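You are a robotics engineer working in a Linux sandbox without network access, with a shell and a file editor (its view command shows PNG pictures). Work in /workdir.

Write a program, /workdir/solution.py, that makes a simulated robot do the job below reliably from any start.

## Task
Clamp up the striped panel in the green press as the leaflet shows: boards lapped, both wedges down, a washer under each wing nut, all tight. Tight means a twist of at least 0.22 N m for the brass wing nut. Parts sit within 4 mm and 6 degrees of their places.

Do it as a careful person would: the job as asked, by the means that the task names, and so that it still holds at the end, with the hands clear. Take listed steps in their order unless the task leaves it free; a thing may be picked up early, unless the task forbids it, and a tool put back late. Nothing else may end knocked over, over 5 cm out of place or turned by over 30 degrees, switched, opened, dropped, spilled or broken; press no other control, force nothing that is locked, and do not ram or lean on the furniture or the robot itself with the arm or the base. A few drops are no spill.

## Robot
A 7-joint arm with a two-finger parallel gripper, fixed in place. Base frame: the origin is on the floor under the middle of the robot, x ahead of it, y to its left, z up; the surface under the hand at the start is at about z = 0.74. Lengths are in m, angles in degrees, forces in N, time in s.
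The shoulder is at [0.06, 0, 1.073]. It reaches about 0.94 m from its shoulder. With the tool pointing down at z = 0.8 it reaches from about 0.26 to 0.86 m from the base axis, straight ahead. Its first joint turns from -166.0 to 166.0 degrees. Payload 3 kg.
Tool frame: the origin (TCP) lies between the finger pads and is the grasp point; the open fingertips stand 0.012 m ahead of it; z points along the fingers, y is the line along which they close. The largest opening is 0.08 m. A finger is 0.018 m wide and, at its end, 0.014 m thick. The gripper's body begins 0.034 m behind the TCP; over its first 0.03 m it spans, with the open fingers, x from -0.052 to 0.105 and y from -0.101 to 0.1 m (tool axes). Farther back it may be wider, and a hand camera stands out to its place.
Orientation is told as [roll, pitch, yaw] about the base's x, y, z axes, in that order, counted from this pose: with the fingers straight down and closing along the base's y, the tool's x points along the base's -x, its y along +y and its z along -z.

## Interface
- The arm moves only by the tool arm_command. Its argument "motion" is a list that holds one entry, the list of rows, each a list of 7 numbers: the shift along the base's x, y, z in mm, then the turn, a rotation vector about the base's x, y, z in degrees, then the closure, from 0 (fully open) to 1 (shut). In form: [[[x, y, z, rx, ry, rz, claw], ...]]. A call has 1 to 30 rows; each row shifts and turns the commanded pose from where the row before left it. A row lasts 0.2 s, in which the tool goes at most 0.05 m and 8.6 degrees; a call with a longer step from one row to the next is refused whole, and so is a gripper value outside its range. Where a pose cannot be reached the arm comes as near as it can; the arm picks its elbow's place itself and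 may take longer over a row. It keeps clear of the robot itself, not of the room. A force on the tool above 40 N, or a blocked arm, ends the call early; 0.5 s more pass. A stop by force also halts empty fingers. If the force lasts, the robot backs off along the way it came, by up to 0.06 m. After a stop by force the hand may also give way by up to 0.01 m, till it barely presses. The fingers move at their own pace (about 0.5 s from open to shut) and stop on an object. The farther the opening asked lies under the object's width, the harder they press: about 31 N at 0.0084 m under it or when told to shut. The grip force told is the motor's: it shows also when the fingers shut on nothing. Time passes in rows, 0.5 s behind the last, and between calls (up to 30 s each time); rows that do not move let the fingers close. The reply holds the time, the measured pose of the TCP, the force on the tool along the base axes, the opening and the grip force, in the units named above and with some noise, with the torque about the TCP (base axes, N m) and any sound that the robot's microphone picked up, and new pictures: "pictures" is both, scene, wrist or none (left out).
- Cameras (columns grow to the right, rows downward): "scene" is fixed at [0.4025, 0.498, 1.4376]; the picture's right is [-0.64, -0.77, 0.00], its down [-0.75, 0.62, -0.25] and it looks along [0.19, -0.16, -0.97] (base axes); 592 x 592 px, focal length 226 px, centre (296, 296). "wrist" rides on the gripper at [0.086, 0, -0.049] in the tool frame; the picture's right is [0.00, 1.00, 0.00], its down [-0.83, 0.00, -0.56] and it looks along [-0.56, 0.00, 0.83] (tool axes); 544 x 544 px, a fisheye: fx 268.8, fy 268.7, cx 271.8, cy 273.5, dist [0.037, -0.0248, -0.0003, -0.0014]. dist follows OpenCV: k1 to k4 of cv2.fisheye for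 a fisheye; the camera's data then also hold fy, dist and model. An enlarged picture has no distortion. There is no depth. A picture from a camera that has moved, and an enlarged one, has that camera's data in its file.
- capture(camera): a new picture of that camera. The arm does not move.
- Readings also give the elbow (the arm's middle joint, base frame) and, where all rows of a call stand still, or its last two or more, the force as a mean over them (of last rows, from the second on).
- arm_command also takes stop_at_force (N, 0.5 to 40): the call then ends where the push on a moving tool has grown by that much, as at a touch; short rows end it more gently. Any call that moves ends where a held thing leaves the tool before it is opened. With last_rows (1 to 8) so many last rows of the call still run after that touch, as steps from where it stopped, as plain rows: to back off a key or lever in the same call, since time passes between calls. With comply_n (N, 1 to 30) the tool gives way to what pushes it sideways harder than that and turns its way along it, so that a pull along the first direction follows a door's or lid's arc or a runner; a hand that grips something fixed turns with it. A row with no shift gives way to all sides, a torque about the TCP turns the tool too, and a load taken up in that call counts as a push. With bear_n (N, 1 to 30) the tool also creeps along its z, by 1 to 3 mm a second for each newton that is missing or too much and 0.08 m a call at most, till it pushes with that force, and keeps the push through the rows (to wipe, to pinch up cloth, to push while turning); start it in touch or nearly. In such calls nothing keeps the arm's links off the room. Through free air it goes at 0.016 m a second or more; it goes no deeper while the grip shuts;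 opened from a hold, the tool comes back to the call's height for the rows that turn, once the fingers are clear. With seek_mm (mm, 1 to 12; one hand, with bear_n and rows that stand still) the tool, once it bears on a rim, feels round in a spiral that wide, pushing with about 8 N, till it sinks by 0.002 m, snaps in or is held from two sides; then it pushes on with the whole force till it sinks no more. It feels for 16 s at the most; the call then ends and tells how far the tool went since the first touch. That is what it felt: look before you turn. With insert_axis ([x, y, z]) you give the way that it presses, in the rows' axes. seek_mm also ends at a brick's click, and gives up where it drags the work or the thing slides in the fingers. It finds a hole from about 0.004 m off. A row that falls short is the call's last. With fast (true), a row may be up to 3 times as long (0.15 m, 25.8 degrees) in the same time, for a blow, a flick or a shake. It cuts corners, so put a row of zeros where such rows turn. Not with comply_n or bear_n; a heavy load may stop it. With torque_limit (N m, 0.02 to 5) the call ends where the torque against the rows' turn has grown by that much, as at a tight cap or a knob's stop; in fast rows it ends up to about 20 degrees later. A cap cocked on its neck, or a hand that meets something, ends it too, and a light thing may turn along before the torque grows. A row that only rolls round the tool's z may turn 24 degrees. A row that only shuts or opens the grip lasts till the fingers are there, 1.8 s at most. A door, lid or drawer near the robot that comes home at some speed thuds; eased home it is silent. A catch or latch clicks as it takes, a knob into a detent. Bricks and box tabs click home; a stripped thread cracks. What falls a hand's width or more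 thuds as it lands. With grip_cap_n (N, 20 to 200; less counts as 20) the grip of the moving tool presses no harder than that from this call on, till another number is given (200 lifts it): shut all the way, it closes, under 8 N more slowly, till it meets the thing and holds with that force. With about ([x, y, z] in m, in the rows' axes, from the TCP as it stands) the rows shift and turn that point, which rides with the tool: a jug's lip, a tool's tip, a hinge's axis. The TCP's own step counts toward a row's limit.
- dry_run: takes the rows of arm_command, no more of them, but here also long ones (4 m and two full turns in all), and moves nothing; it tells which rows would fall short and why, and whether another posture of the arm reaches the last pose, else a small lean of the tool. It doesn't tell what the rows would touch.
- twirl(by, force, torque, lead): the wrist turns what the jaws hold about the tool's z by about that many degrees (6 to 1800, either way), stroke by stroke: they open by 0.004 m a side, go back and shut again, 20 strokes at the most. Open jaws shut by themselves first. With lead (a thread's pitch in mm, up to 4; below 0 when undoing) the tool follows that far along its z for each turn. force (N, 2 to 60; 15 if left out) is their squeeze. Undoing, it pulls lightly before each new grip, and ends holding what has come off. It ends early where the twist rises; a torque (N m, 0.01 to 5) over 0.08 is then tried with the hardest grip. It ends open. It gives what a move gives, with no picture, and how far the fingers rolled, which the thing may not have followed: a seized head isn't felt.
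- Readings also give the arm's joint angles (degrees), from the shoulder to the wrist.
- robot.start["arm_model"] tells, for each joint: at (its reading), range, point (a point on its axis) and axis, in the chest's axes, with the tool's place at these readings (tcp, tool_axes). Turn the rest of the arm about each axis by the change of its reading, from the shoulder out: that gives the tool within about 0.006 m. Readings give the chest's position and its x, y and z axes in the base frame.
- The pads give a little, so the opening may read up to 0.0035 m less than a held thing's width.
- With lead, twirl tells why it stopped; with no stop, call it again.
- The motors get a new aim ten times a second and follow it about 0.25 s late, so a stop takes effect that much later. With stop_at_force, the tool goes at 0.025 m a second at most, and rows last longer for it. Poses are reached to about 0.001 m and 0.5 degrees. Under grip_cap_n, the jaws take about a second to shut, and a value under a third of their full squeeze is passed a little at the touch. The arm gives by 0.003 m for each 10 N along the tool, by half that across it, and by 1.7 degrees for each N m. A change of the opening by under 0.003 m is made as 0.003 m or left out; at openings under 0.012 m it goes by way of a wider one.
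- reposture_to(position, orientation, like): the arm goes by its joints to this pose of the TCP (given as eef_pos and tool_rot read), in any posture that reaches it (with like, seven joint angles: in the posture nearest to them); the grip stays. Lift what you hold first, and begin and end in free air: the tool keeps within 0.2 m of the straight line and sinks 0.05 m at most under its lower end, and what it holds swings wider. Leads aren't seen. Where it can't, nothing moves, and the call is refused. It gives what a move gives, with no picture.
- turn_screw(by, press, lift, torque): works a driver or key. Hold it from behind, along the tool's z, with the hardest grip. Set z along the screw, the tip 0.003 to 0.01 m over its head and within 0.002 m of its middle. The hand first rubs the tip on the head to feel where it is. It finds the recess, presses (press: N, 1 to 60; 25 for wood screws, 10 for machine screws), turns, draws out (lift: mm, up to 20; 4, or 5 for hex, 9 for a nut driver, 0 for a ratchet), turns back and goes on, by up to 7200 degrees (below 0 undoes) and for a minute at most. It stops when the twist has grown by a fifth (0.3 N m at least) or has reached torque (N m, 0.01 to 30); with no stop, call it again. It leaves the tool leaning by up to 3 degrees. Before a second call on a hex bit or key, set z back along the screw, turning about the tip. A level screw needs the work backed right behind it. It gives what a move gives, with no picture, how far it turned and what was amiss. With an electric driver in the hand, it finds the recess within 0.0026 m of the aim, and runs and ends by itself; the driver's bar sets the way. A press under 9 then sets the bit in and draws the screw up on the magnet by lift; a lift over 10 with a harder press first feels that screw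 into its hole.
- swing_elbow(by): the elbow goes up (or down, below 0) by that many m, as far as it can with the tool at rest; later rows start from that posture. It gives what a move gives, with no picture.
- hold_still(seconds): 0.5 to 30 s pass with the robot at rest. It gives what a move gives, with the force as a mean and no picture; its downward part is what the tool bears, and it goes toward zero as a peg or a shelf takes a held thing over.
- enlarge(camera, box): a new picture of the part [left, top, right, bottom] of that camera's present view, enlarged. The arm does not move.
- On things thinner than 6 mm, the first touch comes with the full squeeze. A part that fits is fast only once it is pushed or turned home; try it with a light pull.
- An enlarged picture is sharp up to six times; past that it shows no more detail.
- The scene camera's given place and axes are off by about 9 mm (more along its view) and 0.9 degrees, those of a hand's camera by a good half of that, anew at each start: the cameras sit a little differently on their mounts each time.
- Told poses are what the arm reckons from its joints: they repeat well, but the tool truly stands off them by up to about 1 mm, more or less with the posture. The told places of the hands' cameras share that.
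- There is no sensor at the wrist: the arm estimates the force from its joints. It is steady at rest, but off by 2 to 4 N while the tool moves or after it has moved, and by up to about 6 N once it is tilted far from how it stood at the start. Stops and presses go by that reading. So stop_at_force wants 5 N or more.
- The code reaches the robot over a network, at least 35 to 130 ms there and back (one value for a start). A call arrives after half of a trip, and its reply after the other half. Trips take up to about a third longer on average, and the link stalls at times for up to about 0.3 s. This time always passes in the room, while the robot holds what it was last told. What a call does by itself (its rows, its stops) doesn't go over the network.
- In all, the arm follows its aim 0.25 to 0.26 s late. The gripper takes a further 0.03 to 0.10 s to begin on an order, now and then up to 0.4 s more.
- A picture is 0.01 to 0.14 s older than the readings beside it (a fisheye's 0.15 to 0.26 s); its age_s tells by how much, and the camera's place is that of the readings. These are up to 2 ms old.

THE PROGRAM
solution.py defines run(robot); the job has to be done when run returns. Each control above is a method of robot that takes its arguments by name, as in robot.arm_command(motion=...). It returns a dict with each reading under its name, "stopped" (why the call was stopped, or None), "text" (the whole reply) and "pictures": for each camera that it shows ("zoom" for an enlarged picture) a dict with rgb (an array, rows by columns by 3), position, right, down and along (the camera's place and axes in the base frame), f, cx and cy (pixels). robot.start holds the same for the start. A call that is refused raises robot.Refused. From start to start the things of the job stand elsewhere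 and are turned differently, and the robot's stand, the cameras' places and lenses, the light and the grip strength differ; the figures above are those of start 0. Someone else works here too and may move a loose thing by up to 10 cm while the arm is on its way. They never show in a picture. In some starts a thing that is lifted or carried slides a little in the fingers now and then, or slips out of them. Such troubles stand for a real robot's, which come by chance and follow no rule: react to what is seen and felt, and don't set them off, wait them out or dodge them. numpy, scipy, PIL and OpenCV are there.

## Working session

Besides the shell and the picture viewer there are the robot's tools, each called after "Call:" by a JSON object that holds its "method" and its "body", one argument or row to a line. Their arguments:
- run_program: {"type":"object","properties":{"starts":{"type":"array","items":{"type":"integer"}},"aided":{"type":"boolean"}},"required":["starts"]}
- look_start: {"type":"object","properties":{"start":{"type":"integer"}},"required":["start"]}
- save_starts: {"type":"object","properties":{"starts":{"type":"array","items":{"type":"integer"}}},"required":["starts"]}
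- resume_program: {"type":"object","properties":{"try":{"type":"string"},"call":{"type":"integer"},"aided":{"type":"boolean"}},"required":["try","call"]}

Start 0 reads:
time_s: 0.0
eef_pos: [0.3111, 0.3984, 1.0819]
tool_rot: [0.0, 0.0, 0.0]
force: [0.0, 0.0, 0.0]
ft_torque: [0.0, 0.0, 0.0]
gripper_width: 0.08
gripper_force: 0.0
joint angles: [63.0, -13.6, -5.0, 132.0, -1.3, 61.5, 58.8]
elbow: [0.069, 0.002, 1.399]
chest position: [0.0, 0.0001, 1.073]
chest axes: [[1.0, 0.0, 0.0], [0.0, 1.0, 0.0], [0.0, 0.0, 1.0]]
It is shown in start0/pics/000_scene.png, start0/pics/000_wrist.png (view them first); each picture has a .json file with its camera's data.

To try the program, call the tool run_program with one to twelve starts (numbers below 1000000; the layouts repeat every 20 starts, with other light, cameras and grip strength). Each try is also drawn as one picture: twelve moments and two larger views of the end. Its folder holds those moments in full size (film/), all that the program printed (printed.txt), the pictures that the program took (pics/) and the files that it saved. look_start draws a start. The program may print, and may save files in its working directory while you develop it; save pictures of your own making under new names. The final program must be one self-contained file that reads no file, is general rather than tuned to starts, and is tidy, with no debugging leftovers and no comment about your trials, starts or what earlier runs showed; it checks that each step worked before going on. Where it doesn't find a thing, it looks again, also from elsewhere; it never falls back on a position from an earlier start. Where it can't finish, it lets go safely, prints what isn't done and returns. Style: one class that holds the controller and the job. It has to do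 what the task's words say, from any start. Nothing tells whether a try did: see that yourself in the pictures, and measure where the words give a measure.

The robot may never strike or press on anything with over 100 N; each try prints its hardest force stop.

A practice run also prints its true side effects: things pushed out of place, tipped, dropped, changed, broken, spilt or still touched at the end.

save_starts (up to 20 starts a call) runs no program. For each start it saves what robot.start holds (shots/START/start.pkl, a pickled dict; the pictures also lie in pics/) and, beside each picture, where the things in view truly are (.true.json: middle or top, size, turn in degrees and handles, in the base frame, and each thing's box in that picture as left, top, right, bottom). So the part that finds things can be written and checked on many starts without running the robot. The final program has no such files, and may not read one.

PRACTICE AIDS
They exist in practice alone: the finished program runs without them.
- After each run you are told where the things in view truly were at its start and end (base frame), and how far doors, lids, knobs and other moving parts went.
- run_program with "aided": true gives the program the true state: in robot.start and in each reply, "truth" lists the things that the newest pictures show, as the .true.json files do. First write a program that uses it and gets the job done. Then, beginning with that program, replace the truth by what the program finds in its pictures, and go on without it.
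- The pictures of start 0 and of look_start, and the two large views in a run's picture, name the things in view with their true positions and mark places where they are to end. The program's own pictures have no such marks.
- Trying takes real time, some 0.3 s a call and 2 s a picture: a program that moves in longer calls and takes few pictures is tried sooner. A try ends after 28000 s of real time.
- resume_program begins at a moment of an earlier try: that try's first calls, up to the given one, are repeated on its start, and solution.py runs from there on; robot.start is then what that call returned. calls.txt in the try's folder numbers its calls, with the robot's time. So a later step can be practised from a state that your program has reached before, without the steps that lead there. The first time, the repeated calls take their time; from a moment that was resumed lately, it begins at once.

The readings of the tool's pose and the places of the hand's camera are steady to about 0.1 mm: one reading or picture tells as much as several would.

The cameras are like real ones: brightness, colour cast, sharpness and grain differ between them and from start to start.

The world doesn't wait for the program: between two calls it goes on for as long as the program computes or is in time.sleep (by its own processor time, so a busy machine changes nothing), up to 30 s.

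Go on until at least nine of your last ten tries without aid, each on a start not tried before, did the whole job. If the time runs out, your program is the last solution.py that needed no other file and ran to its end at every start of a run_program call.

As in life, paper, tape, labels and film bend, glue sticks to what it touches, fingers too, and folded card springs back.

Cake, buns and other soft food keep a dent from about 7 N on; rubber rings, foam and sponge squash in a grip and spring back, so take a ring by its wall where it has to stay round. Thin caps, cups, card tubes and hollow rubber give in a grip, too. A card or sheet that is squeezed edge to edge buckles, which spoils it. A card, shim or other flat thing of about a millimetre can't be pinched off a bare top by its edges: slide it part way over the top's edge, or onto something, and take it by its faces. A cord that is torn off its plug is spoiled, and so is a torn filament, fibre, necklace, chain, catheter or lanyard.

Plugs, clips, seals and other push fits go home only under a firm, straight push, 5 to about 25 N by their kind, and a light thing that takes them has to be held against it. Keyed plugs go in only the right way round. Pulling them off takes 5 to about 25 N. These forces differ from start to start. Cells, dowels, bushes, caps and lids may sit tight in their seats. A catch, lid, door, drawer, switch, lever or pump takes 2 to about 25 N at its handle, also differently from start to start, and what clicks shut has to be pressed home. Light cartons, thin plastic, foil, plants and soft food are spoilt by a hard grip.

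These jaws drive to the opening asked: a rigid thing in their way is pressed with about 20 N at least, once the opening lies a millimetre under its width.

```bash
cd /workdir; ls -laR . | head -50; cat start0/pics/*.json; nproc; free -g; python3 -c "import cv2, numpy, scipy; print(cv2.__version__, numpy.__version__, scipy.__version__)"; pip list 2>/dev/null
```

```text
.:
total 16
drwxr-xr-x  4 agent agent 4096 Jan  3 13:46 .
drwxr-xr-x 22 root  root  4096 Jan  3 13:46 ..
drwxr-xr-x  2 agent agent 4096 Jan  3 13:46 pics
drwxr-xr-x  3 agent agent 4096 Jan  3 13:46 start0

./pics:
total 8
drwxr-xr-x 2 agent agent 4096 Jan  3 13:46 .
drwxr-xr-x 4 agent agent 4096 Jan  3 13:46 ..

./start0:
total 12
drwxr-xr-x 3 agent agent 4096 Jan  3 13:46 .
drwxr-xr-x 4 agent agent 4096 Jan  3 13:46 ..
drwxr-xr-x 2 agent agent 4096 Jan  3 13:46 pics

./start0/pics:
total 932
drwxr-xr-x 2 agent agent   4096 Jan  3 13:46 .
drwxr-xr-x 3 agent agent   4096 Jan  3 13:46 ..
-rw-r--r-- 1 agent agent    198 Jan  1  1970 000_scene.json
-rw-r--r-- 1 agent agent 534499 Jan  1  1970 000_scene.png
-rw-r--r-- 1 agent agent    273 Jan  1  1970 000_wrist.json
-rw-r--r-- 1 agent agent 400064 Jan  1  1970 000_wrist.png
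{"position": [0.4025, 0.498, 1.4376], "right": [-0.6354, -0.7722, 0.0], "down": [-0.7478, 0.6153, -0.2492], "along": [0.1925, -0.1584, -0.9684], "f": 226.3, "cx": 296.0, "cy": 296.0, "age_s": 0.096}{"position": [0.2252, 0.3986, 1.1316], "right": [0.0002, 1.0, -0.0013], "down": [0.8276, 0.0005, 0.5613], "along": [0.5613, -0.0012, -0.8276], "f": 268.8, "cx": 271.8, "cy": 273.5, "fy": 268.7, "dist": [0.037, -0.0248, -0.0003, -0.0014], "model": "fisheye", "age_s": 0.185}2
               total        used        free      shared  buff/cache   available
Mem:               3           0           3           0           0           3
Swap:              0           0           0
4.12.0 2.3.5 1.16.1
```

View /workdir/start0/pics/000_scene.png

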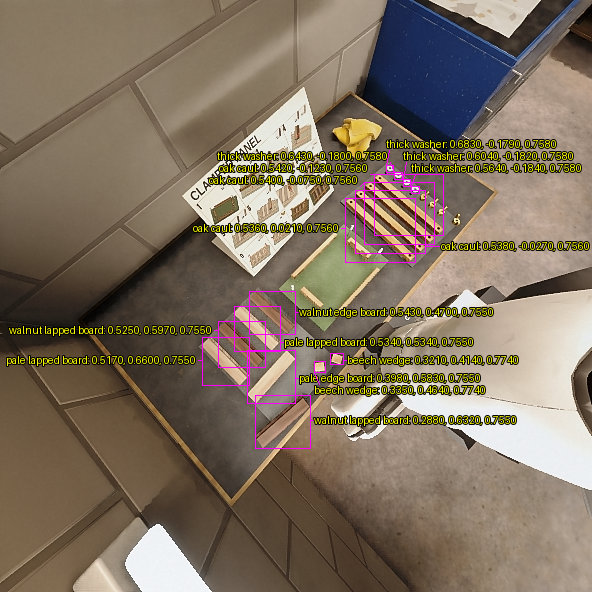

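View /workdir/start0/pics/000_wrist.png

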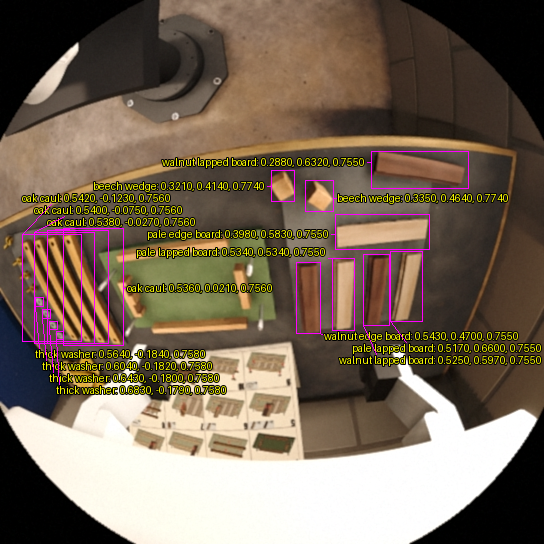

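Call:
{"method": "save_starts", "body": {
  "starts": [0,1,2,3,4,5,6,7,8,9,10,11,12,13,14,15,16,17,18,19]
}}

```text
shots/0: start.pkl, pics/000_scene.true.json, pics/000_wrist.true.json
shots/1: start.pkl, pics/000_scene.true.json, pics/000_wrist.true.json
shots/2: start.pkl, pics/000_scene.true.json, pics/000_wrist.true.json
shots/3: start.pkl, pics/000_scene.true.json, pics/000_wrist.true.json
shots/4: start.pkl, pics/000_scene.true.json, pics/000_wrist.true.json
shots/5: start.pkl, pics/000_scene.true.json, pics/000_wrist.true.json
shots/6: start.pkl, pics/000_scene.true.json, pics/000_wrist.true.json
shots/7: start.pkl, pics/000_scene.true.json, pics/000_wrist.true.json
shots/8: start.pkl, pics/000_scene.true.json, pics/000_wrist.true.json
shots/9: start.pkl, pics/000_scene.true.json, pics/000_wrist.true.json
shots/10: start.pkl, pics/000_scene.true.json, pics/000_wrist.true.json
shots/11: start.pkl, pics/000_scene.true.json, pics/000_wrist.true.json
shots/12: start.pkl, pics/000_scene.true.json, pics/000_wrist.true.json
shots/13: start.pkl, pics/000_scene.true.json, pics/000_wrist.true.json
shots/14: start.pkl, pics/000_scene.true.json, pics/000_wrist.true.json
shots/15: start.pkl, pics/000_scene.true.json, pics/000_wrist.true.json
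shots/16: start.pkl, pics/000_scene.true.json, pics/000_wrist.true.json
shots/17: start.pkl, pics/000_scene.true.json, pics/000_wrist.true.json
shots/18: start.pkl, pics/000_scene.true.json, pics/000_wrist.true.json
shots/19: start.pkl, pics/000_scene.true.json, pics/000_wrist.true.json
```

```bash
cd /workdir; ls -R shots | head -30; ls pics; cat shots/0/pics/*.true.json shots/0/*.true.json 2>/dev/null; python3 -c "
import pickle
d=pickle.load(open('shots/0/start.pkl','rb'))
for k,v in d.items():
    if k!='pictures': print(k,v)
"
```

```text
shots:
0
1
10
11
12
13
14
15
16
17
18
19
2
3
4
5
6
7
8
9

shots/0:
pics
start.pkl

shots/0/pics:
000_scene.json
000_scene.png
000_scene.true.json
{"time_s": 0.0, "things": [{"name": "walnut edge board", "centre": [0.543, 0.47, 0.755], "size": [0.036, 0.16, 0.014], "yaw": -82.0, "tilt": 0, "foot_top_z": [0.748, 0.762], "box": [249, 291, 295, 334]}, {"name": "pale lapped board", "centre": [0.517, 0.66, 0.755], "size": [0.036, 0.16, 0.014], "yaw": -82.0, "tilt": 0, "foot_top_z": [0.748, 0.762], "box": [202, 337, 249, 385]}, {"name": "walnut lapped board", "centre": [0.288, 0.632, 0.755], "size": [0.036, 0.16, 0.014], "yaw": -1.0, "tilt": 0, "foot_top_z": [0.748, 0.762], "box": [255, 395, 310, 448]}, {"name": "pale lapped board", "centre": [0.534, 0.534, 0.755], "size": [0.036, 0.16, 0.014], "yaw": -82.0, "tilt": 0, "foot_top_z": [0.748, 0.762], "box": [234, 306, 280, 351]}, {"name": "walnut lapped board", "centre": [0.525, 0.597, 0.755], "size": [0.036, 0.16, 0.014], "yaw": -82.0, "tilt": 0, "foot_top_z": [0.748, 0.762], "box": [218, 321, 265, 367]}, {"name": "pale edge board", "centre": [0.398, 0.583, 0.755], "size": [0.036, 0.16, 0.014], "yaw": 8.0, "tilt": 0, "foot_top_z": [0.748, 0.762], "box": [247, 350, 295, 403]}, {"name": "beech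 wedge", "centre": [0.335, 0.464, 0.774], "size": [0.025, 0.022, 0.052], "yaw": -123.0, "tilt": 0, "foot_top_z": [0.748, 0.8], "box": [314, 361, 325, 372]}, {"name": "beech wedge", "centre": [0.321, 0.414, 0.774], "size": [0.025, 0.022, 0.052], "yaw": 31.0, "tilt": 0, "foot_top_z": [0.748, 0.8], "box": [330, 353, 343, 364]}, {"name": "oak caul", "centre": [0.536, 0.021, 0.756], "size": [0.29, 0.022, 0.016], "yaw": 2.0, "tilt": 0, "foot_top_z": [0.748, 0.764], "box": [345, 198, 415, 262]}, {"name": "thick washer", "centre": [0.564, -0.184, 0.758], "size": [0.024, 0.024, 0.004], "yaw": -88.0, "tilt": 0, "foot_top_z": [0.756, 0.76], "box": [411, 186, 419, 193]}, {"name": "oak caul", "centre": [0.538, -0.027, 0.756], "size": [0.29, 0.022, 0.016], "yaw": 2.0, "tilt": 0, "foot_top_z": [0.748, 0.764], "box": [355, 190, 425, 253]}, {"name": "thick washer", "centre": [0.604, -0.182, 0.758], "size": [0.024, 0.024, 0.004], "yaw": -88.0, "tilt": 0, "foot_top_z": [0.756, 0.76], "box": [403, 179, 410, 186]}, {"name": "oak caul", "centre": [0.54, -0.075, 0.756], "size": [0.29, 0.022, 0.016], "yaw": 2.0, "tilt": 0, "foot_top_z": [0.748, 0.764], "box": [364, 182, 434, 244]}, {"name": "thick washer", "centre": [0.643, -0.18, 0.758], "size": [0.024, 0.024, 0.004], "yaw": -88.0, "tilt": 0, "foot_top_z": [0.756, 0.76], "box": [394, 172, 402, 179]}, {"name": "oak caul", "centre": [0.542, -0.123, 0.756], "size": [0.29, 0.022, 0.016], "yaw": 2.0, "tilt": 0, "foot_top_z": [0.748, 0.764], "box": [374, 174, 443, 235]}, {"name": "thick washer", "centre": [0.683, -0.179, 0.758], "size": [0.024, 0.024, 0.004], "yaw": -88.0, "tilt": 0, "foot_top_z": [0.756, 0.76], "box": [386, 165, 393, 172]}]}{"time_s": 0.0, "things": [{"name": "walnut edge board", "centre": [0.543, 0.47, 0.755], "size": [0.036, 0.16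, 0.014], "yaw": -82.0, "tilt": 0, "foot_top_z": [0.748, 0.762], "box": [296, 262, 320, 333]}, {"name": "pale lapped board", "centre": [0.517, 0.66, 0.755], "size": [0.036, 0.16, 0.014], "yaw": -82.0, "tilt": 0, "foot_top_z": [0.748, 0.762], "box": [390, 251, 422, 321]}, {"name": "walnut lapped board", "centre": [0.288, 0.632, 0.755], "size": [0.036, 0.16, 0.014], "yaw": -1.0, "tilt": 0, "foot_top_z": [0.748, 0.762], "box": [371, 151, 468, 188]}, {"name": "pale lapped board", "centre": [0.534, 0.534, 0.755], "size": [0.036, 0.16, 0.014], "yaw": -82.0, "tilt": 0, "foot_top_z": [0.748, 0.762], "box": [332, 258, 354, 330]}, {"name": "walnut lapped board", "centre": [0.525, 0.597, 0.755], "size": [0.036, 0.16, 0.014], "yaw": -82.0, "tilt": 0, "foot_top_z": [0.748, 0.762], "box": [363, 254, 389, 325]}, {"name": "pale edge board", "centre": [0.398, 0.583, 0.755], "size": [0.036, 0.16, 0.014], "yaw": 8.0, "tilt": 0, "foot_top_z": [0.748, 0.762], "box": [335, 214, 429, 249]}, {"name": "beech wedge", "centre": [0.335, 0.464, 0.774], "size": [0.025, 0.022, 0.052], "yaw": -123.0, "tilt": 0, "foot_top_z": [0.748, 0.8], "box": [305, 180, 333, 211]}, {"name": "beech wedge", "centre": [0.321, 0.414, 0.774], "size": [0.025, 0.022, 0.052], "yaw": 31.0, "tilt": 0, "foot_top_z": [0.748, 0.8], "box": [271, 170, 294, 201]}, {"name": "oak caul", "centre": [0.536, 0.021, 0.756], "size": [0.29, 0.022, 0.016], "yaw": 2.0, "tilt": 0, "foot_top_z": [0.748, 0.764], "box": [63, 228, 123, 345]}, {"name": "thick washer", "centre": [0.564, -0.184, 0.758], "size": [0.024, 0.024, 0.004], "yaw": -88.0, "tilt": 0, "foot_top_z": [0.756, 0.76], "box": [35, 297, 43, 306]}, {"name": "oak caul", "centre": [0.538, -0.027, 0.756], "size": [0.29, 0.022, 0.016], "yaw": 2.0, "tilt": 0, "foot_top_z": [0.748, 0.764],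 "box": [47, 230, 108, 343]}, {"name": "thick washer", "centre": [0.604, -0.182, 0.758], "size": [0.024, 0.024, 0.004], "yaw": -88.0, "tilt": 0, "foot_top_z": [0.756, 0.76], "box": [42, 309, 50, 318]}, {"name": "oak caul", "centre": [0.54, -0.075, 0.756], "size": [0.29, 0.022, 0.016], "yaw": 2.0, "tilt": 0, "foot_top_z": [0.748, 0.764], "box": [34, 232, 94, 343]}, {"name": "thick washer", "centre": [0.643, -0.18, 0.758], "size": [0.024, 0.024, 0.004], "yaw": -88.0, "tilt": 0, "foot_top_z": [0.756, 0.76], "box": [49, 321, 57, 329]}, {"name": "oak caul", "centre": [0.542, -0.123, 0.756], "size": [0.29, 0.022, 0.016], "yaw": 2.0, "tilt": 0, "foot_top_z": [0.748, 0.764], "box": [22, 234, 81, 341]}, {"name": "thick washer", "centre": [0.683, -0.179, 0.758], "size": [0.024, 0.024, 0.004], "yaw": -88.0, "tilt": 0, "foot_top_z": [0.756, 0.76], "box": [56, 331, 63, 339]}]}stopped None
text time_s: 0.0
eef_pos: [0.3111, 0.3984, 1.0819]
tool_rot: [0.0, 0.0, 0.0]
force: [0.0, 0.0, 0.0]
ft_torque: [0.0, 0.0, 0.0]
gripper_width: 0.08
gripper_force: 0.0
joint angles: [63.0, -13.6, -5.0, 132.0, -1.3, 61.5, 58.8]
elbow: [0.069, 0.002, 1.399]
chest position: [0.0, 0.0001, 1.073]
chest axes: [[1.0, 0.0, 0.0], [0.0, 1.0, 0.0], [0.0, 0.0, 1.0]]
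time_s 0.0
eef_pos [0.3111, 0.3984, 1.0819]
tool_rot [0.0, 0.0, 0.0]
force [0.0, 0.0, 0.0]
ft_torque [0.0, 0.0, 0.0]
gripper_width 0.08
gripper_force 0.0
joint angles [63.0, -13.6, -5.0, 132.0, -1.3, 61.5, 58.8]
elbow [0.069, 0.002, 1.399]
chest position [0.0, 0.0001, 1.073]
chest axes [[1.0, 0.0, 0.0], [0.0, 1.0, 0.0], [0.0, 0.0, 1.0]]
arm_model {'at': [63.02, -13.6, -4.96, 132.03, -1.34, 61.53, 58.82], 'range': [[-164.0, 164.0], [-99.0, 99.0], [-164.0, 164.0], [6.0, 174.0], [-164.0, 164.0], [-33.0, 179.0], [-209.0, 119.0]], 'point': [[0.06, 0.0, 0.0], [0.06, 0.0, 0.0], [0.0263, -0.0662, 0.3071], [0.0689, 0.0017, 0.3265], [0.2656, 0.3232, 0.2159], [0.2656, 0.3232, 0.2159], [0.3111, 0.3985, 0.1089]], 'axis': [[0.0, 0.0, 1.0], [-0.8911, 0.4537, 0.0], [-0.1067, -0.2096, 0.9719], [-0.8497, 0.5269, 0.0203], [0.455, 0.7522, -0.4767], [-0.8557, 0.5175, -0.0002], [0.0002, -0.0001, -1.0]], 'slides': [False, False, False, False, False, False, False], 'tcp': [0.3112, 0.3985, 0.0089], 'tool_axes': [[-1.0, -0.0004, -0.0002], [-0.0004, 1.0, -0.0001], [0.0002, -0.0001, -1.0]]}
```

```bash
cd /workdir; python3 -c "
import pickle, numpy as np
from PIL import Image
ims=[]
for s in range(20):
    d=pickle.load(open(f'shots/{s}/start.pkl','rb'))
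    p=d['pictures']['scene']
    print(s,d['eef_pos'],d['tool_rot'],d['joint angles'],d['chest position'],p['position'],p['along'],p['f'],p['rgb'].shape, d['pictures']['wrist']['f'], d['pictures']['wrist']['dist'])
    ims.append(p['rgb'])
for k in range(0,20,6):
    m=Image.new('RGB',(592*3,592*2))
    for i,im in enumerate(ims[k:k+6]):
        m.paste(Image.fromarray(im),((i%3)*592,(i//3)*592))
    m.save(f'/tmp/sc{k}.png')
"
```

```text
0 [0.3111, 0.3984, 1.0819] [0.0, 0.0, 0.0] [63.0, -13.6, -5.0, 132.0, -1.3, 61.5, 58.8] [0.0, 0.0001, 1.073] [0.4025 0.498  1.4376] [ 0.1925 -0.1584 -0.9684] 226.3 (592, 592, 3) 268.8 [ 0.037  -0.0248 -0.0003 -0.0014]
1 [0.523, -0.0426, 1.0756] [0.0, 0.0, 0.0] [-3.9, -14.3, -1.3, 133.8, -0.4, 60.5, -5.0] [-0.0, 0.0, 1.073] [0.3973 0.4955 1.4383] [-0.2107 -0.3527 -0.9117] 216.7 (592, 592, 3) 268.8 [ 0.037  -0.0248 -0.0003 -0.0014]
2 [0.3262, -0.2289, 1.0826] [0.0, -0.1, 0.0] [-31.2, -36.6, -8.5, 151.1, -5.6, 65.3, -35.8] [0.0001, -0.0001, 1.0731] [ 0.3998 -0.4919  1.4401] [-0.0174  0.6335 -0.7735] 260.9 (592, 592, 3) 268.8 [ 0.037  -0.0248 -0.0003 -0.0014]
3 [0.3895, 0.4023, 1.0436] [0.0, 0.0, 0.0] [49.7, -3.0, 1.0, 126.4, 0.1, 56.6, 50.7] [0.0001, 0.0001, 1.0729] [0.0561 0.4953 1.2798] [ 0.4724 -0.3695 -0.8002] 235.2 (592, 592, 3) 268.8 [ 0.037  -0.0248 -0.0003 -0.0014]
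4 [0.439, 0.036, 1.0186] [0.0, 0.0, 0.0] [5.2, -25.6, 0.2, 153.1, 0.1, 52.5, 5.3] [0.0001, 0.0001, 1.0729] [0.2223 0.6421 1.2778] [ 0.1573 -0.5368 -0.8289] 198.4 (592, 592, 3) 268.8 [ 0.037  -0.0248 -0.0003 -0.0014]
5 [0.4563, -0.2194, 1.0212] [0.0, 0.1, 0.1] [24.4, -20.4, -51.8, 139.9, -19.6, 54.7, -14.1] [0.0001, 0.0, 1.0729] [ 0.2232 -0.49    1.2828] [ 0.2525  0.7857 -0.5648] 259.2 (592, 592, 3) 268.8 [ 0.037  -0.0248 -0.0003 -0.0014]
6 [0.39, 0.3061, 1.0597] [0.0, 0.0, 0.0] [42.7, -15.9, 0.1, 137.8, 0.0, 58.1, 42.8] [-0.0001, -0.0, 1.0728] [ 0.3986 -0.4921  1.44  ] [-0.1072  0.6189 -0.7781] 268.8 (592, 592, 3) 268.8 [ 0.037  -0.0248 -0.0003 -0.0014]
7 [0.4291, 0.1455, 1.0092] [0.0, 0.0, 0.0] [19.4, -21.7, 2.2, 151.2, 1.1, 50.4, 20.7] [-0.0002, -0.0001, 1.0731] [0.0556 0.6458 1.2793] [ 0.4351 -0.3278 -0.8386] 198.4 (592, 592, 3) 268.8 [ 0.037  -0.0248 -0.0003 -0.0014]
8 [-0.0608, 0.414, 0.9925] [0.1, 0.0, 0.1] [68.1, -17.3, 38.3, 146.2, 14.2, 48.5, 95.4] [0.0, 0.0, 1.073] [0.2168 0.4963 1.4381] [-0.2453 -0.2877 -0.9258] 225.6 (592, 592, 3) 268.8 [ 0.037  -0.0248 -0.0003 -0.0014]
9 [0.4435, -0.1076, 1.0639] [0.0, 0.0, 0.0] [-14.4, -25.7, -1.2, 146.0, -0.6, 59.7, -15.2] [-0.0, -0.0001, 1.073] [0.4024 0.6454 1.2783] [ 0.1848 -0.3583 -0.9151] 198.4 (592, 592, 3) 268.8 [ 0.037  -0.0248 -0.0003 -0.0014]
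10 [0.387, 0.3886, 1.0682] [0.0, 0.0, 0.0] [49.1, -6.5, 0.7, 126.6, 0.1, 59.9, 49.8] [0.0, 0.0001, 1.0731] [0.0535 0.6483 1.2778] [ 0.2719 -0.1299 -0.9535] 198.4 (592, 592, 3) 268.8 [ 0.037  -0.0248 -0.0003 -0.0014]
11 [0.426, -0.0876, 0.9966] [0.0, 0.0, 0.0] [-12.0, -24.3, -1.5, 155.6, -0.8, 48.7, -12.9] [-0.0001, -0.0001, 1.0733] [0.4016 0.6446 1.4385] [ 0.1227 -0.4237 -0.8974] 211.5 (592, 592, 3) 268.8 [ 0.037  -0.0248 -0.0003 -0.0014]
12 [0.4162, 0.3518, 1.0038] [0.0, 0.0, 0.0] [44.6, -3.2, 0.1, 133.0, 0.0, 50.2, 44.7] [0.0, -0.0, 1.0731] [ 0.4017 -0.4907  1.4414] [ 0.1321  0.7287 -0.672 ] 282.2 (592, 592, 3) 268.8 [ 0.037  -0.0248 -0.0003 -0.0014]
13 [0.4421, -0.0669, 1.0752] [0.0, 0.0, 0.0] [-8.9, -28.4, -1.0, 146.5, -0.5, 61.9, -9.5] [0.0, -0.0, 1.073] [ 0.2245 -0.4922  1.2809] [ 0.3498  0.6115 -0.7097] 246.5 (592, 592, 3) 268.8 [ 0.037  -0.0248 -0.0003 -0.0014]
14 [0.3166, 0.3612, 0.9935] [0.0, 0.0, 0.1] [54.0, -11.8, 0.6, 144.3, 0.2, 47.5, 54.4] [-0.0, -0.0, 1.0729] [ 0.4037 -0.492   1.4407] [ 0.2869  0.6258 -0.7253] 268.1 (592, 592, 3) 268.8 [ 0.037  -0.0248 -0.0003 -0.0014]
15 [-0.0264, 0.4675, 1.0749] [0.2, 0.0, 0.0] [45.9, -20.3, 50.9, 131.5, 17.6, 62.6, 86.7] [-0.0, 0.0001, 1.0731] [0.3953 0.6429 1.2805] [-0.369  -0.5554 -0.7452] 198.7 (592, 592, 3) 268.8 [ 0.037  -0.0248 -0.0003 -0.0014]
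16 [0.4298, -0.1166, 1.0379] [-0.1, -0.1, 0.2] [-16.0, -25.9, -1.5, 150.3, -0.8, 55.6, -17.1] [0.0, 0.0, 1.0728] [0.3979 0.6432 1.4394] [-0.1652 -0.5318 -0.8306] 226.4 (592, 592, 3) 268.8 [ 0.037  -0.0248 -0.0003 -0.0014]
17 [0.4012, -0.1032, 1.0862] [0.0, 0.0, 0.0] [-15.8, -35.2, -0.9, 149.9, -0.6, 65.2, -16.3] [-0.0001, 0.0001, 1.0729] [ 0.3981 -0.4943  1.2787] [-0.1451  0.4492 -0.8816] 198.4 (592, 592, 3) 268.8 [ 0.037  -0.0248 -0.0003 -0.0014]
18 [0.0825, 0.4171, 1.0884] [0.1, 0.0, 0.1] [71.4, -24.3, 14.3, 140.4, 6.5, 63.3, 81.4] [0.0001, 0.0, 1.0731] [0.3966 0.6437 1.2794] [-0.2722 -0.4911 -0.8275] 198.4 (592, 592, 3) 268.8 [ 0.037  -0.0248 -0.0003 -0.0014]
19 [0.4979, 0.2211, 1.0263] [0.0, 0.0, -0.1] [26.6, -6.7, 0.2, 133.3, 0.0, 53.4, 26.8] [0.0001, 0.0001, 1.073] [0.0545 0.6444 1.4394] [ 0.3561 -0.4445 -0.822 ] 263.8 (592, 592, 3) 268.8 [ 0.037  -0.0248 -0.0003 -0.0014]
```

View /tmp/sc0.png

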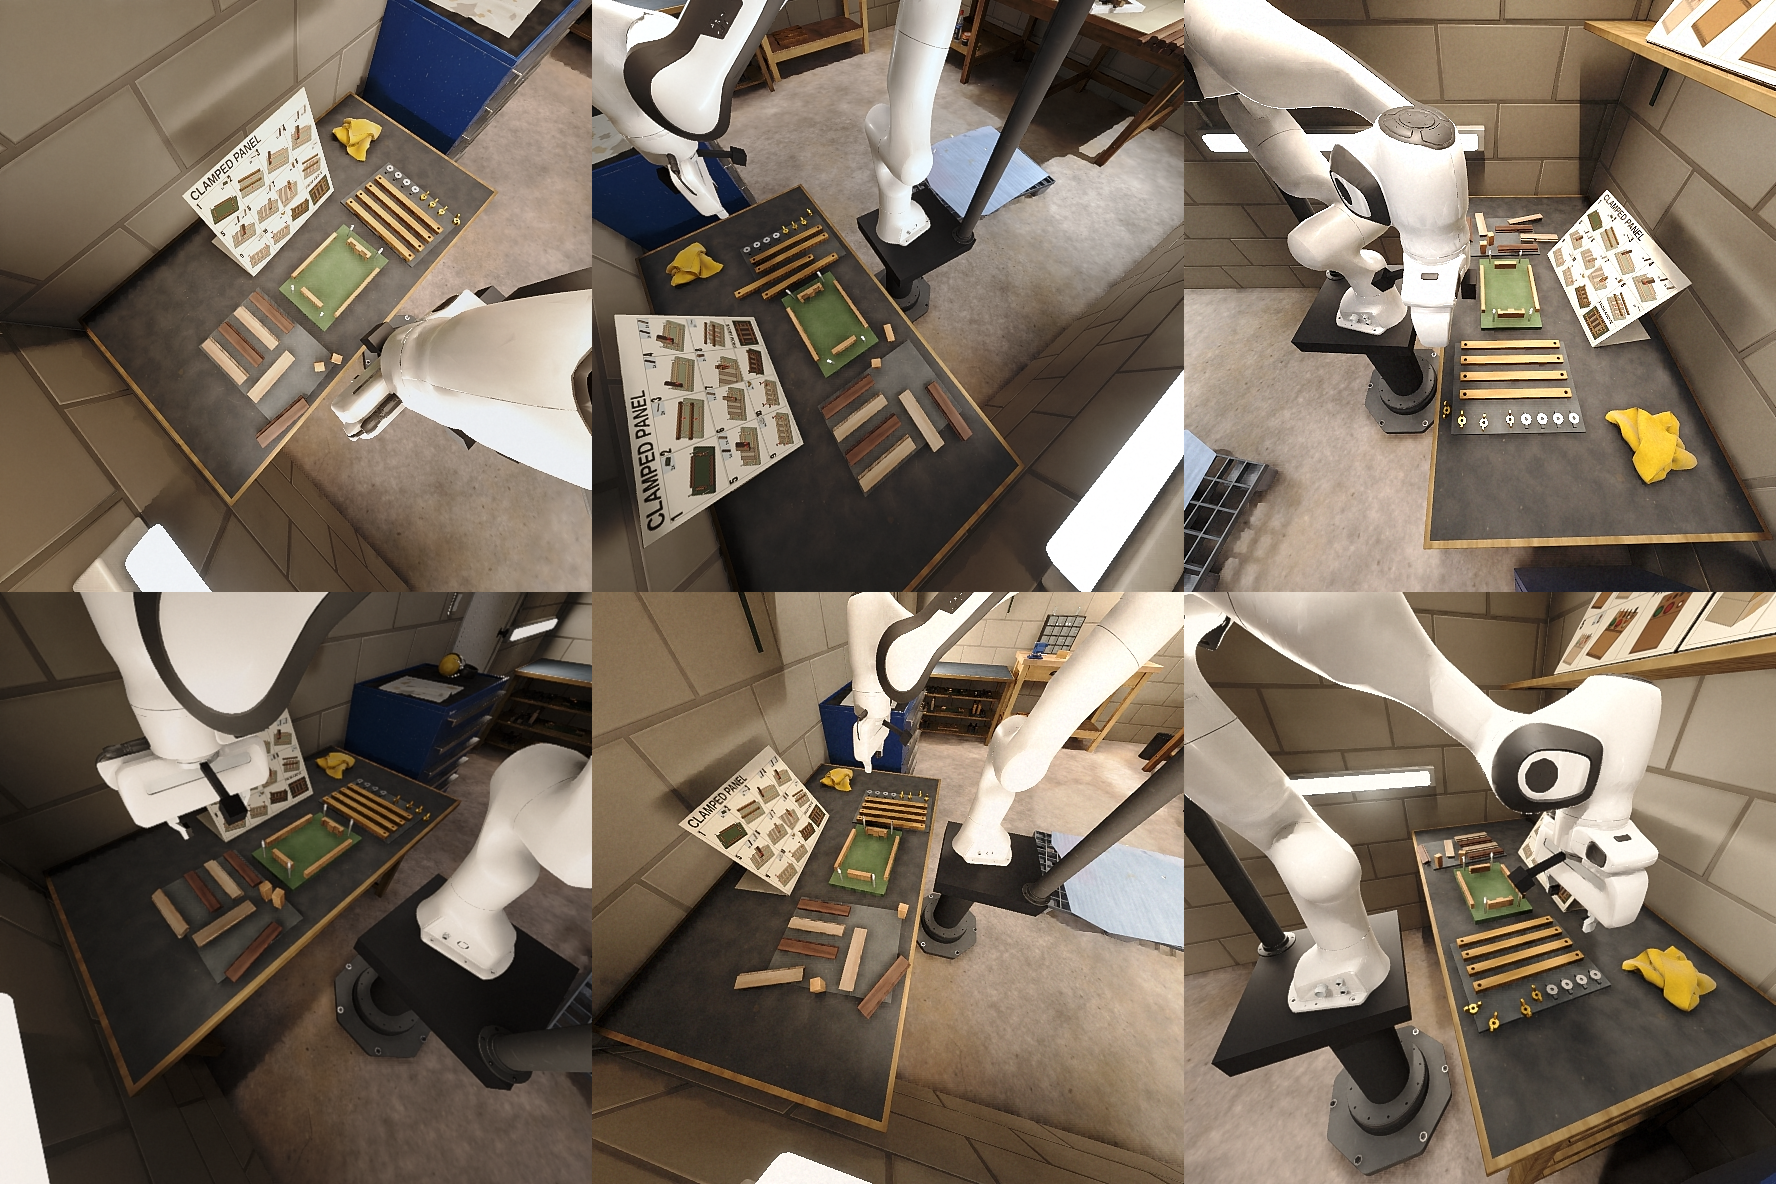

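```bash
cd /workdir; cat > solution.py <<'EOF'
import numpy as np
from PIL import Image
def run(robot):
    def z(cam, box, name):
        r = robot.enlarge(camera=cam, box=box)
        p = r['pictures']['zoom']
        print(name, {k:(v if k!='rgb' else v.shape) for k,v in p.items()})
        Image.fromarray(p['rgb']).save(name+'.png')
    print(robot.start.get('truth'))
    z('scene',[175,85,345,280],'leaf')
    z('scene',[180,150,280,250],'leaf1')
    z('scene',[240,85,340,185],'leaf2')
    z('scene',[210,180,310,280],'leaf3')
    z('scene',[240,130,340,230],'leaf4')
    z('scene',[275,220,395,340],'press')
    z('scene',[340,150,470,280],'cauls')
    z('wrist',[90,220,290,360],'wpress')
    z('wrist',[100,340,310,470],'wleaf')
    z('wrist',[260,140,470,350],'wboards')
    print(dir(robot))
EOF
```

```text
(no output)
```

Call:
{"method": "run_program", "body": {
  "starts": [0],
  "aided": true
}}

```text
start 0: the program ran to its end; ended at 3 s after 10 calls; force stops 0; side effects: none; picture: runs/002_start0/film.png
truly, at the start (base frame, m): walnut edge board middle [0.543, 0.47, 0.755], turned -82.0 degrees; pale lapped board middle [0.517, 0.66, 0.755], turned -82.0 degrees; walnut lapped board middle [0.288, 0.632, 0.755], turned -1.0 degrees; pale lapped board middle [0.534, 0.534, 0.755], turned -82.0 degrees; walnut lapped board middle [0.525, 0.597, 0.755], turned -82.0 degrees; pale edge board middle [0.398, 0.583, 0.755], turned 8.0 degrees; beech wedge middle [0.335, 0.464, 0.774], turned -123.0 degrees; beech wedge middle [0.321, 0.414, 0.774], turned 31.0 degrees; oak caul middle [0.536, 0.021, 0.756], turned 2.0 degrees; thick washer middle [0.564, -0.184, 0.758], turned -88.0 degrees; oak caul middle [0.538, -0.027,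 0.756], turned 2.0 degrees; thick washer middle [0.604, -0.182, 0.758], turned -88.0 degrees; oak caul middle [0.54, -0.075, 0.756], turned 2.0 degrees; thick washer middle [0.643, -0.18, 0.758], turned -88.0 degrees; oak caul middle [0.542, -0.123, 0.756], turned 2.0 degrees; thick washer middle [0.683, -0.179, 0.758], turned -88.0 degrees
truly, at the end (base frame, m): walnut edge board middle [0.543, 0.47, 0.755], turned -82.0 degrees; pale lapped board middle [0.517, 0.66, 0.755], turned -82.0 degrees; walnut lapped board middle [0.288, 0.632, 0.755], turned -1.0 degrees; pale lapped board middle [0.534, 0.534, 0.755], turned -82.0 degrees; walnut lapped board middle [0.525, 0.597, 0.755], turned -82.0 degrees; pale edge board middle [0.398, 0.583, 0.755], turned 8.0 degrees; beech wedge middle [0.335, 0.464, 0.774], turned -123.0 degrees; beech wedge middle [0.321, 0.414, 0.774], turned 31.0 degrees; oak caul middle [0.536, 0.021, 0.756], turned 2.0 degrees; thick washer middle [0.564, -0.184, 0.758], turned -88.0 degrees; oak caul middle [0.538, -0.027, 0.756], turned 2.0 degrees; thick washer middle [0.604, -0.182, 0.758], turned -88.0 degrees; oak caul middle [0.54, -0.075, 0.756], turned 2.0 degrees; thick washer middle [0.643, -0.18, 0.758], turned -88.0 degrees; oak caul middle [0.542, -0.123, 0.756], turned 2.0 degrees; thick washer middle [0.683, -0.179, 0.758], turned -88.0 degrees
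78,  0.6153, -0.2492]), 'along': array([ 0.1925, -0.1584, -0.9684]), 'f': 1339.7, 'cx': 331.5, 'cy': 1249.1, 'age_s': 0.116, 'rgb': (592, 592, 3)}
leaf3 {'position': array([0.4025, 0.498 , 1.4376]), 'right': array([-0.6354, -0.7722,  0.    ]), 'down': array([-0.7478,  0.6153, -0.2492]), 'along': array([ 0.1925, -0.1584, -0.9684]), 'f': 1339.7, 'cx': 509.1, 'cy': 686.7, 'age_s': 0.068, 'rgb': (592, 592, 3)}
leaf4 {'position': array([0.4025, 0.498 , 1.4376]), 'right': array([-0.6354, -0.7722,  0.    ]), 'down': array([-0.7478,  0.6153, -0.2492]), 'along': array([ 0.1925, -0.1584, -0.9684]), 'f': 1339.7, 'cx': 331.5, 'cy': 982.7, 'age_s': 0.096, 'rgb': (592, 592, 3)}
press {'position': array([0.4025, 0.498 , 1.4376]), 'right': array([-0.6354, -0.7722,  0.    ]), 'down': array([-0.7478,  0.6153, -0.2492]), 'along': array([ 0.1925, -0.1584, -0.9684]), 'f': 1116.5, 'cx': 103.6, 'cy': 374.9, 'age_s': 0.067, 'rgb': (592, 592, 3)}
cauls {'position': array([0.4025, 0.498 , 1.4376]), 'right': array([-0.6354, -0.7722,  0.    ]), 'down': array([-0.7478,  0.6153, -0.2492]), 'along': array([ 0.1925, -0.1584, -0.9684]), 'f': 1030.6, 'cx': -200.4, 'cy': 664.9, 'age_s': 0.105, 'rgb': (592, 592, 3)}
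wpress {'position': array([0.2252, 0.3985, 1.1316]), 'right': array([ 2.0e-04,  1.0e+00, -1.2e-03]), 'down': array([8.276e-01, 5.000e-04, 5.613e-01]), 'along': array([ 0.5613, -0.0011, -0.8276]), 'f': 608.7, 'cx': 501.2, 'cy': 224.4, 'age_s': 0.173, 'rgb': (544, 544, 3)}
wleaf {'position': array([0.2252, 0.3986, 1.1316]), 'right': array([ 2.0e-04,  1.0e+00, -1.3e-03]), 'down': array([8.276e-01, 5.000e-04, 5.613e-01]), 'along': array([ 0.5613, -0.0012, -0.8276]), 'f': 489.0, 'cx': 459.3, 'cy': -53.1, 'age_s': 0.191, 'rgb': (544, 544, 3)}
wboards {'position': array([0.2251, 0.3986, 1.1316]), 'right': array([ 2.0e-04,  1.0e+00, -1.2e-03]), 'down': array([8.276e-01, 5.000e-04, 5.613e-01]), 'along': array([ 0.5613, -0.0011, -0.8276]), 'f': 520.3, 'cx': 24.5, 'cy': 354.0, 'age_s': 0.186, 'rgb': (544, 544, 3)}
['Refused', '__class__', '__copy__', '__deepcopy__', '__delattr__', '__dict__', '__dir__', '__doc__', '__eq__', '__firstlineno__', '__format__', '__ge__', '__getattr__', '__getattribute__', '__getstate__', '__gt__', '__hash__', '__init__', '__init_subclass__', '__le__', '__lt__', '__module__', '__ne__', '__new__', '__reduce__', '__reduce_ex__', '__repr__', '__setattr__', '__sizeof__', '__static_attributes__', '__str__', '__subclasshook__', '__weakref__', '_answer', '_n', 'start']
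```

```bash
cd /workdir; ls -R runs | head -60; cat runs/002_start0/calls.txt; cd runs/002_start0; python3 -c "
from PIL import Image
import glob
def f(n): return Image.open(glob.glob('**/'+n+'.png',recursive=True)[0])
m=Image.new('RGB',(592*3,592*2))
for i,n in enumerate(['leaf','leaf1','leaf2','leaf3','press','cauls']):
    m.paste(f(n),((i%3)*592,(i//3)*592))
m.save('/tmp/a.png')
"
```

```text
runs:
002_start0

runs/002_start0:
calls.txt
cauls.png
film
film.png
leaf.png
leaf1.png
leaf2.png
leaf3.png
leaf4.png
pics
press.png
printed.txt
solution.py
wboards.png
wleaf.png
wpress.png

runs/002_start0/film:
00_0s.png
01_0s.png
02_0s.png
03_0s.png
04_0s.png
05_0s.png
06_3s.png
07_3s.png
08_3s.png
09_3s.png
10_3s.png
11_3s.png

runs/002_start0/pics:
000_scene.json
000_scene.png
000_wrist.json
000_wrist.png
001_zoom.json
001_zoom.png
002_zoom.json
002_zoom.png
003_zoom.json
003_zoom.png
004_zoom.json
004_zoom.png
005_zoom.json
005_zoom.png
006_zoom.json
006_zoom.png
007_zoom.json
007_zoom.png
008_zoom.json
008_zoom.png
009_zoom.json
009_zoom.png
010_zoom.json
010_zoom.png
1 0.1 s enlarge
2 0.4 s enlarge
3 0.8 s enlarge
4 1.1 s enlarge
5 1.5 s enlarge
6 1.8 s enlarge
7 2.2 s enlarge
8 2.6 s enlarge
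9 3.0 s enlarge
10 3.3 s enlarge
```

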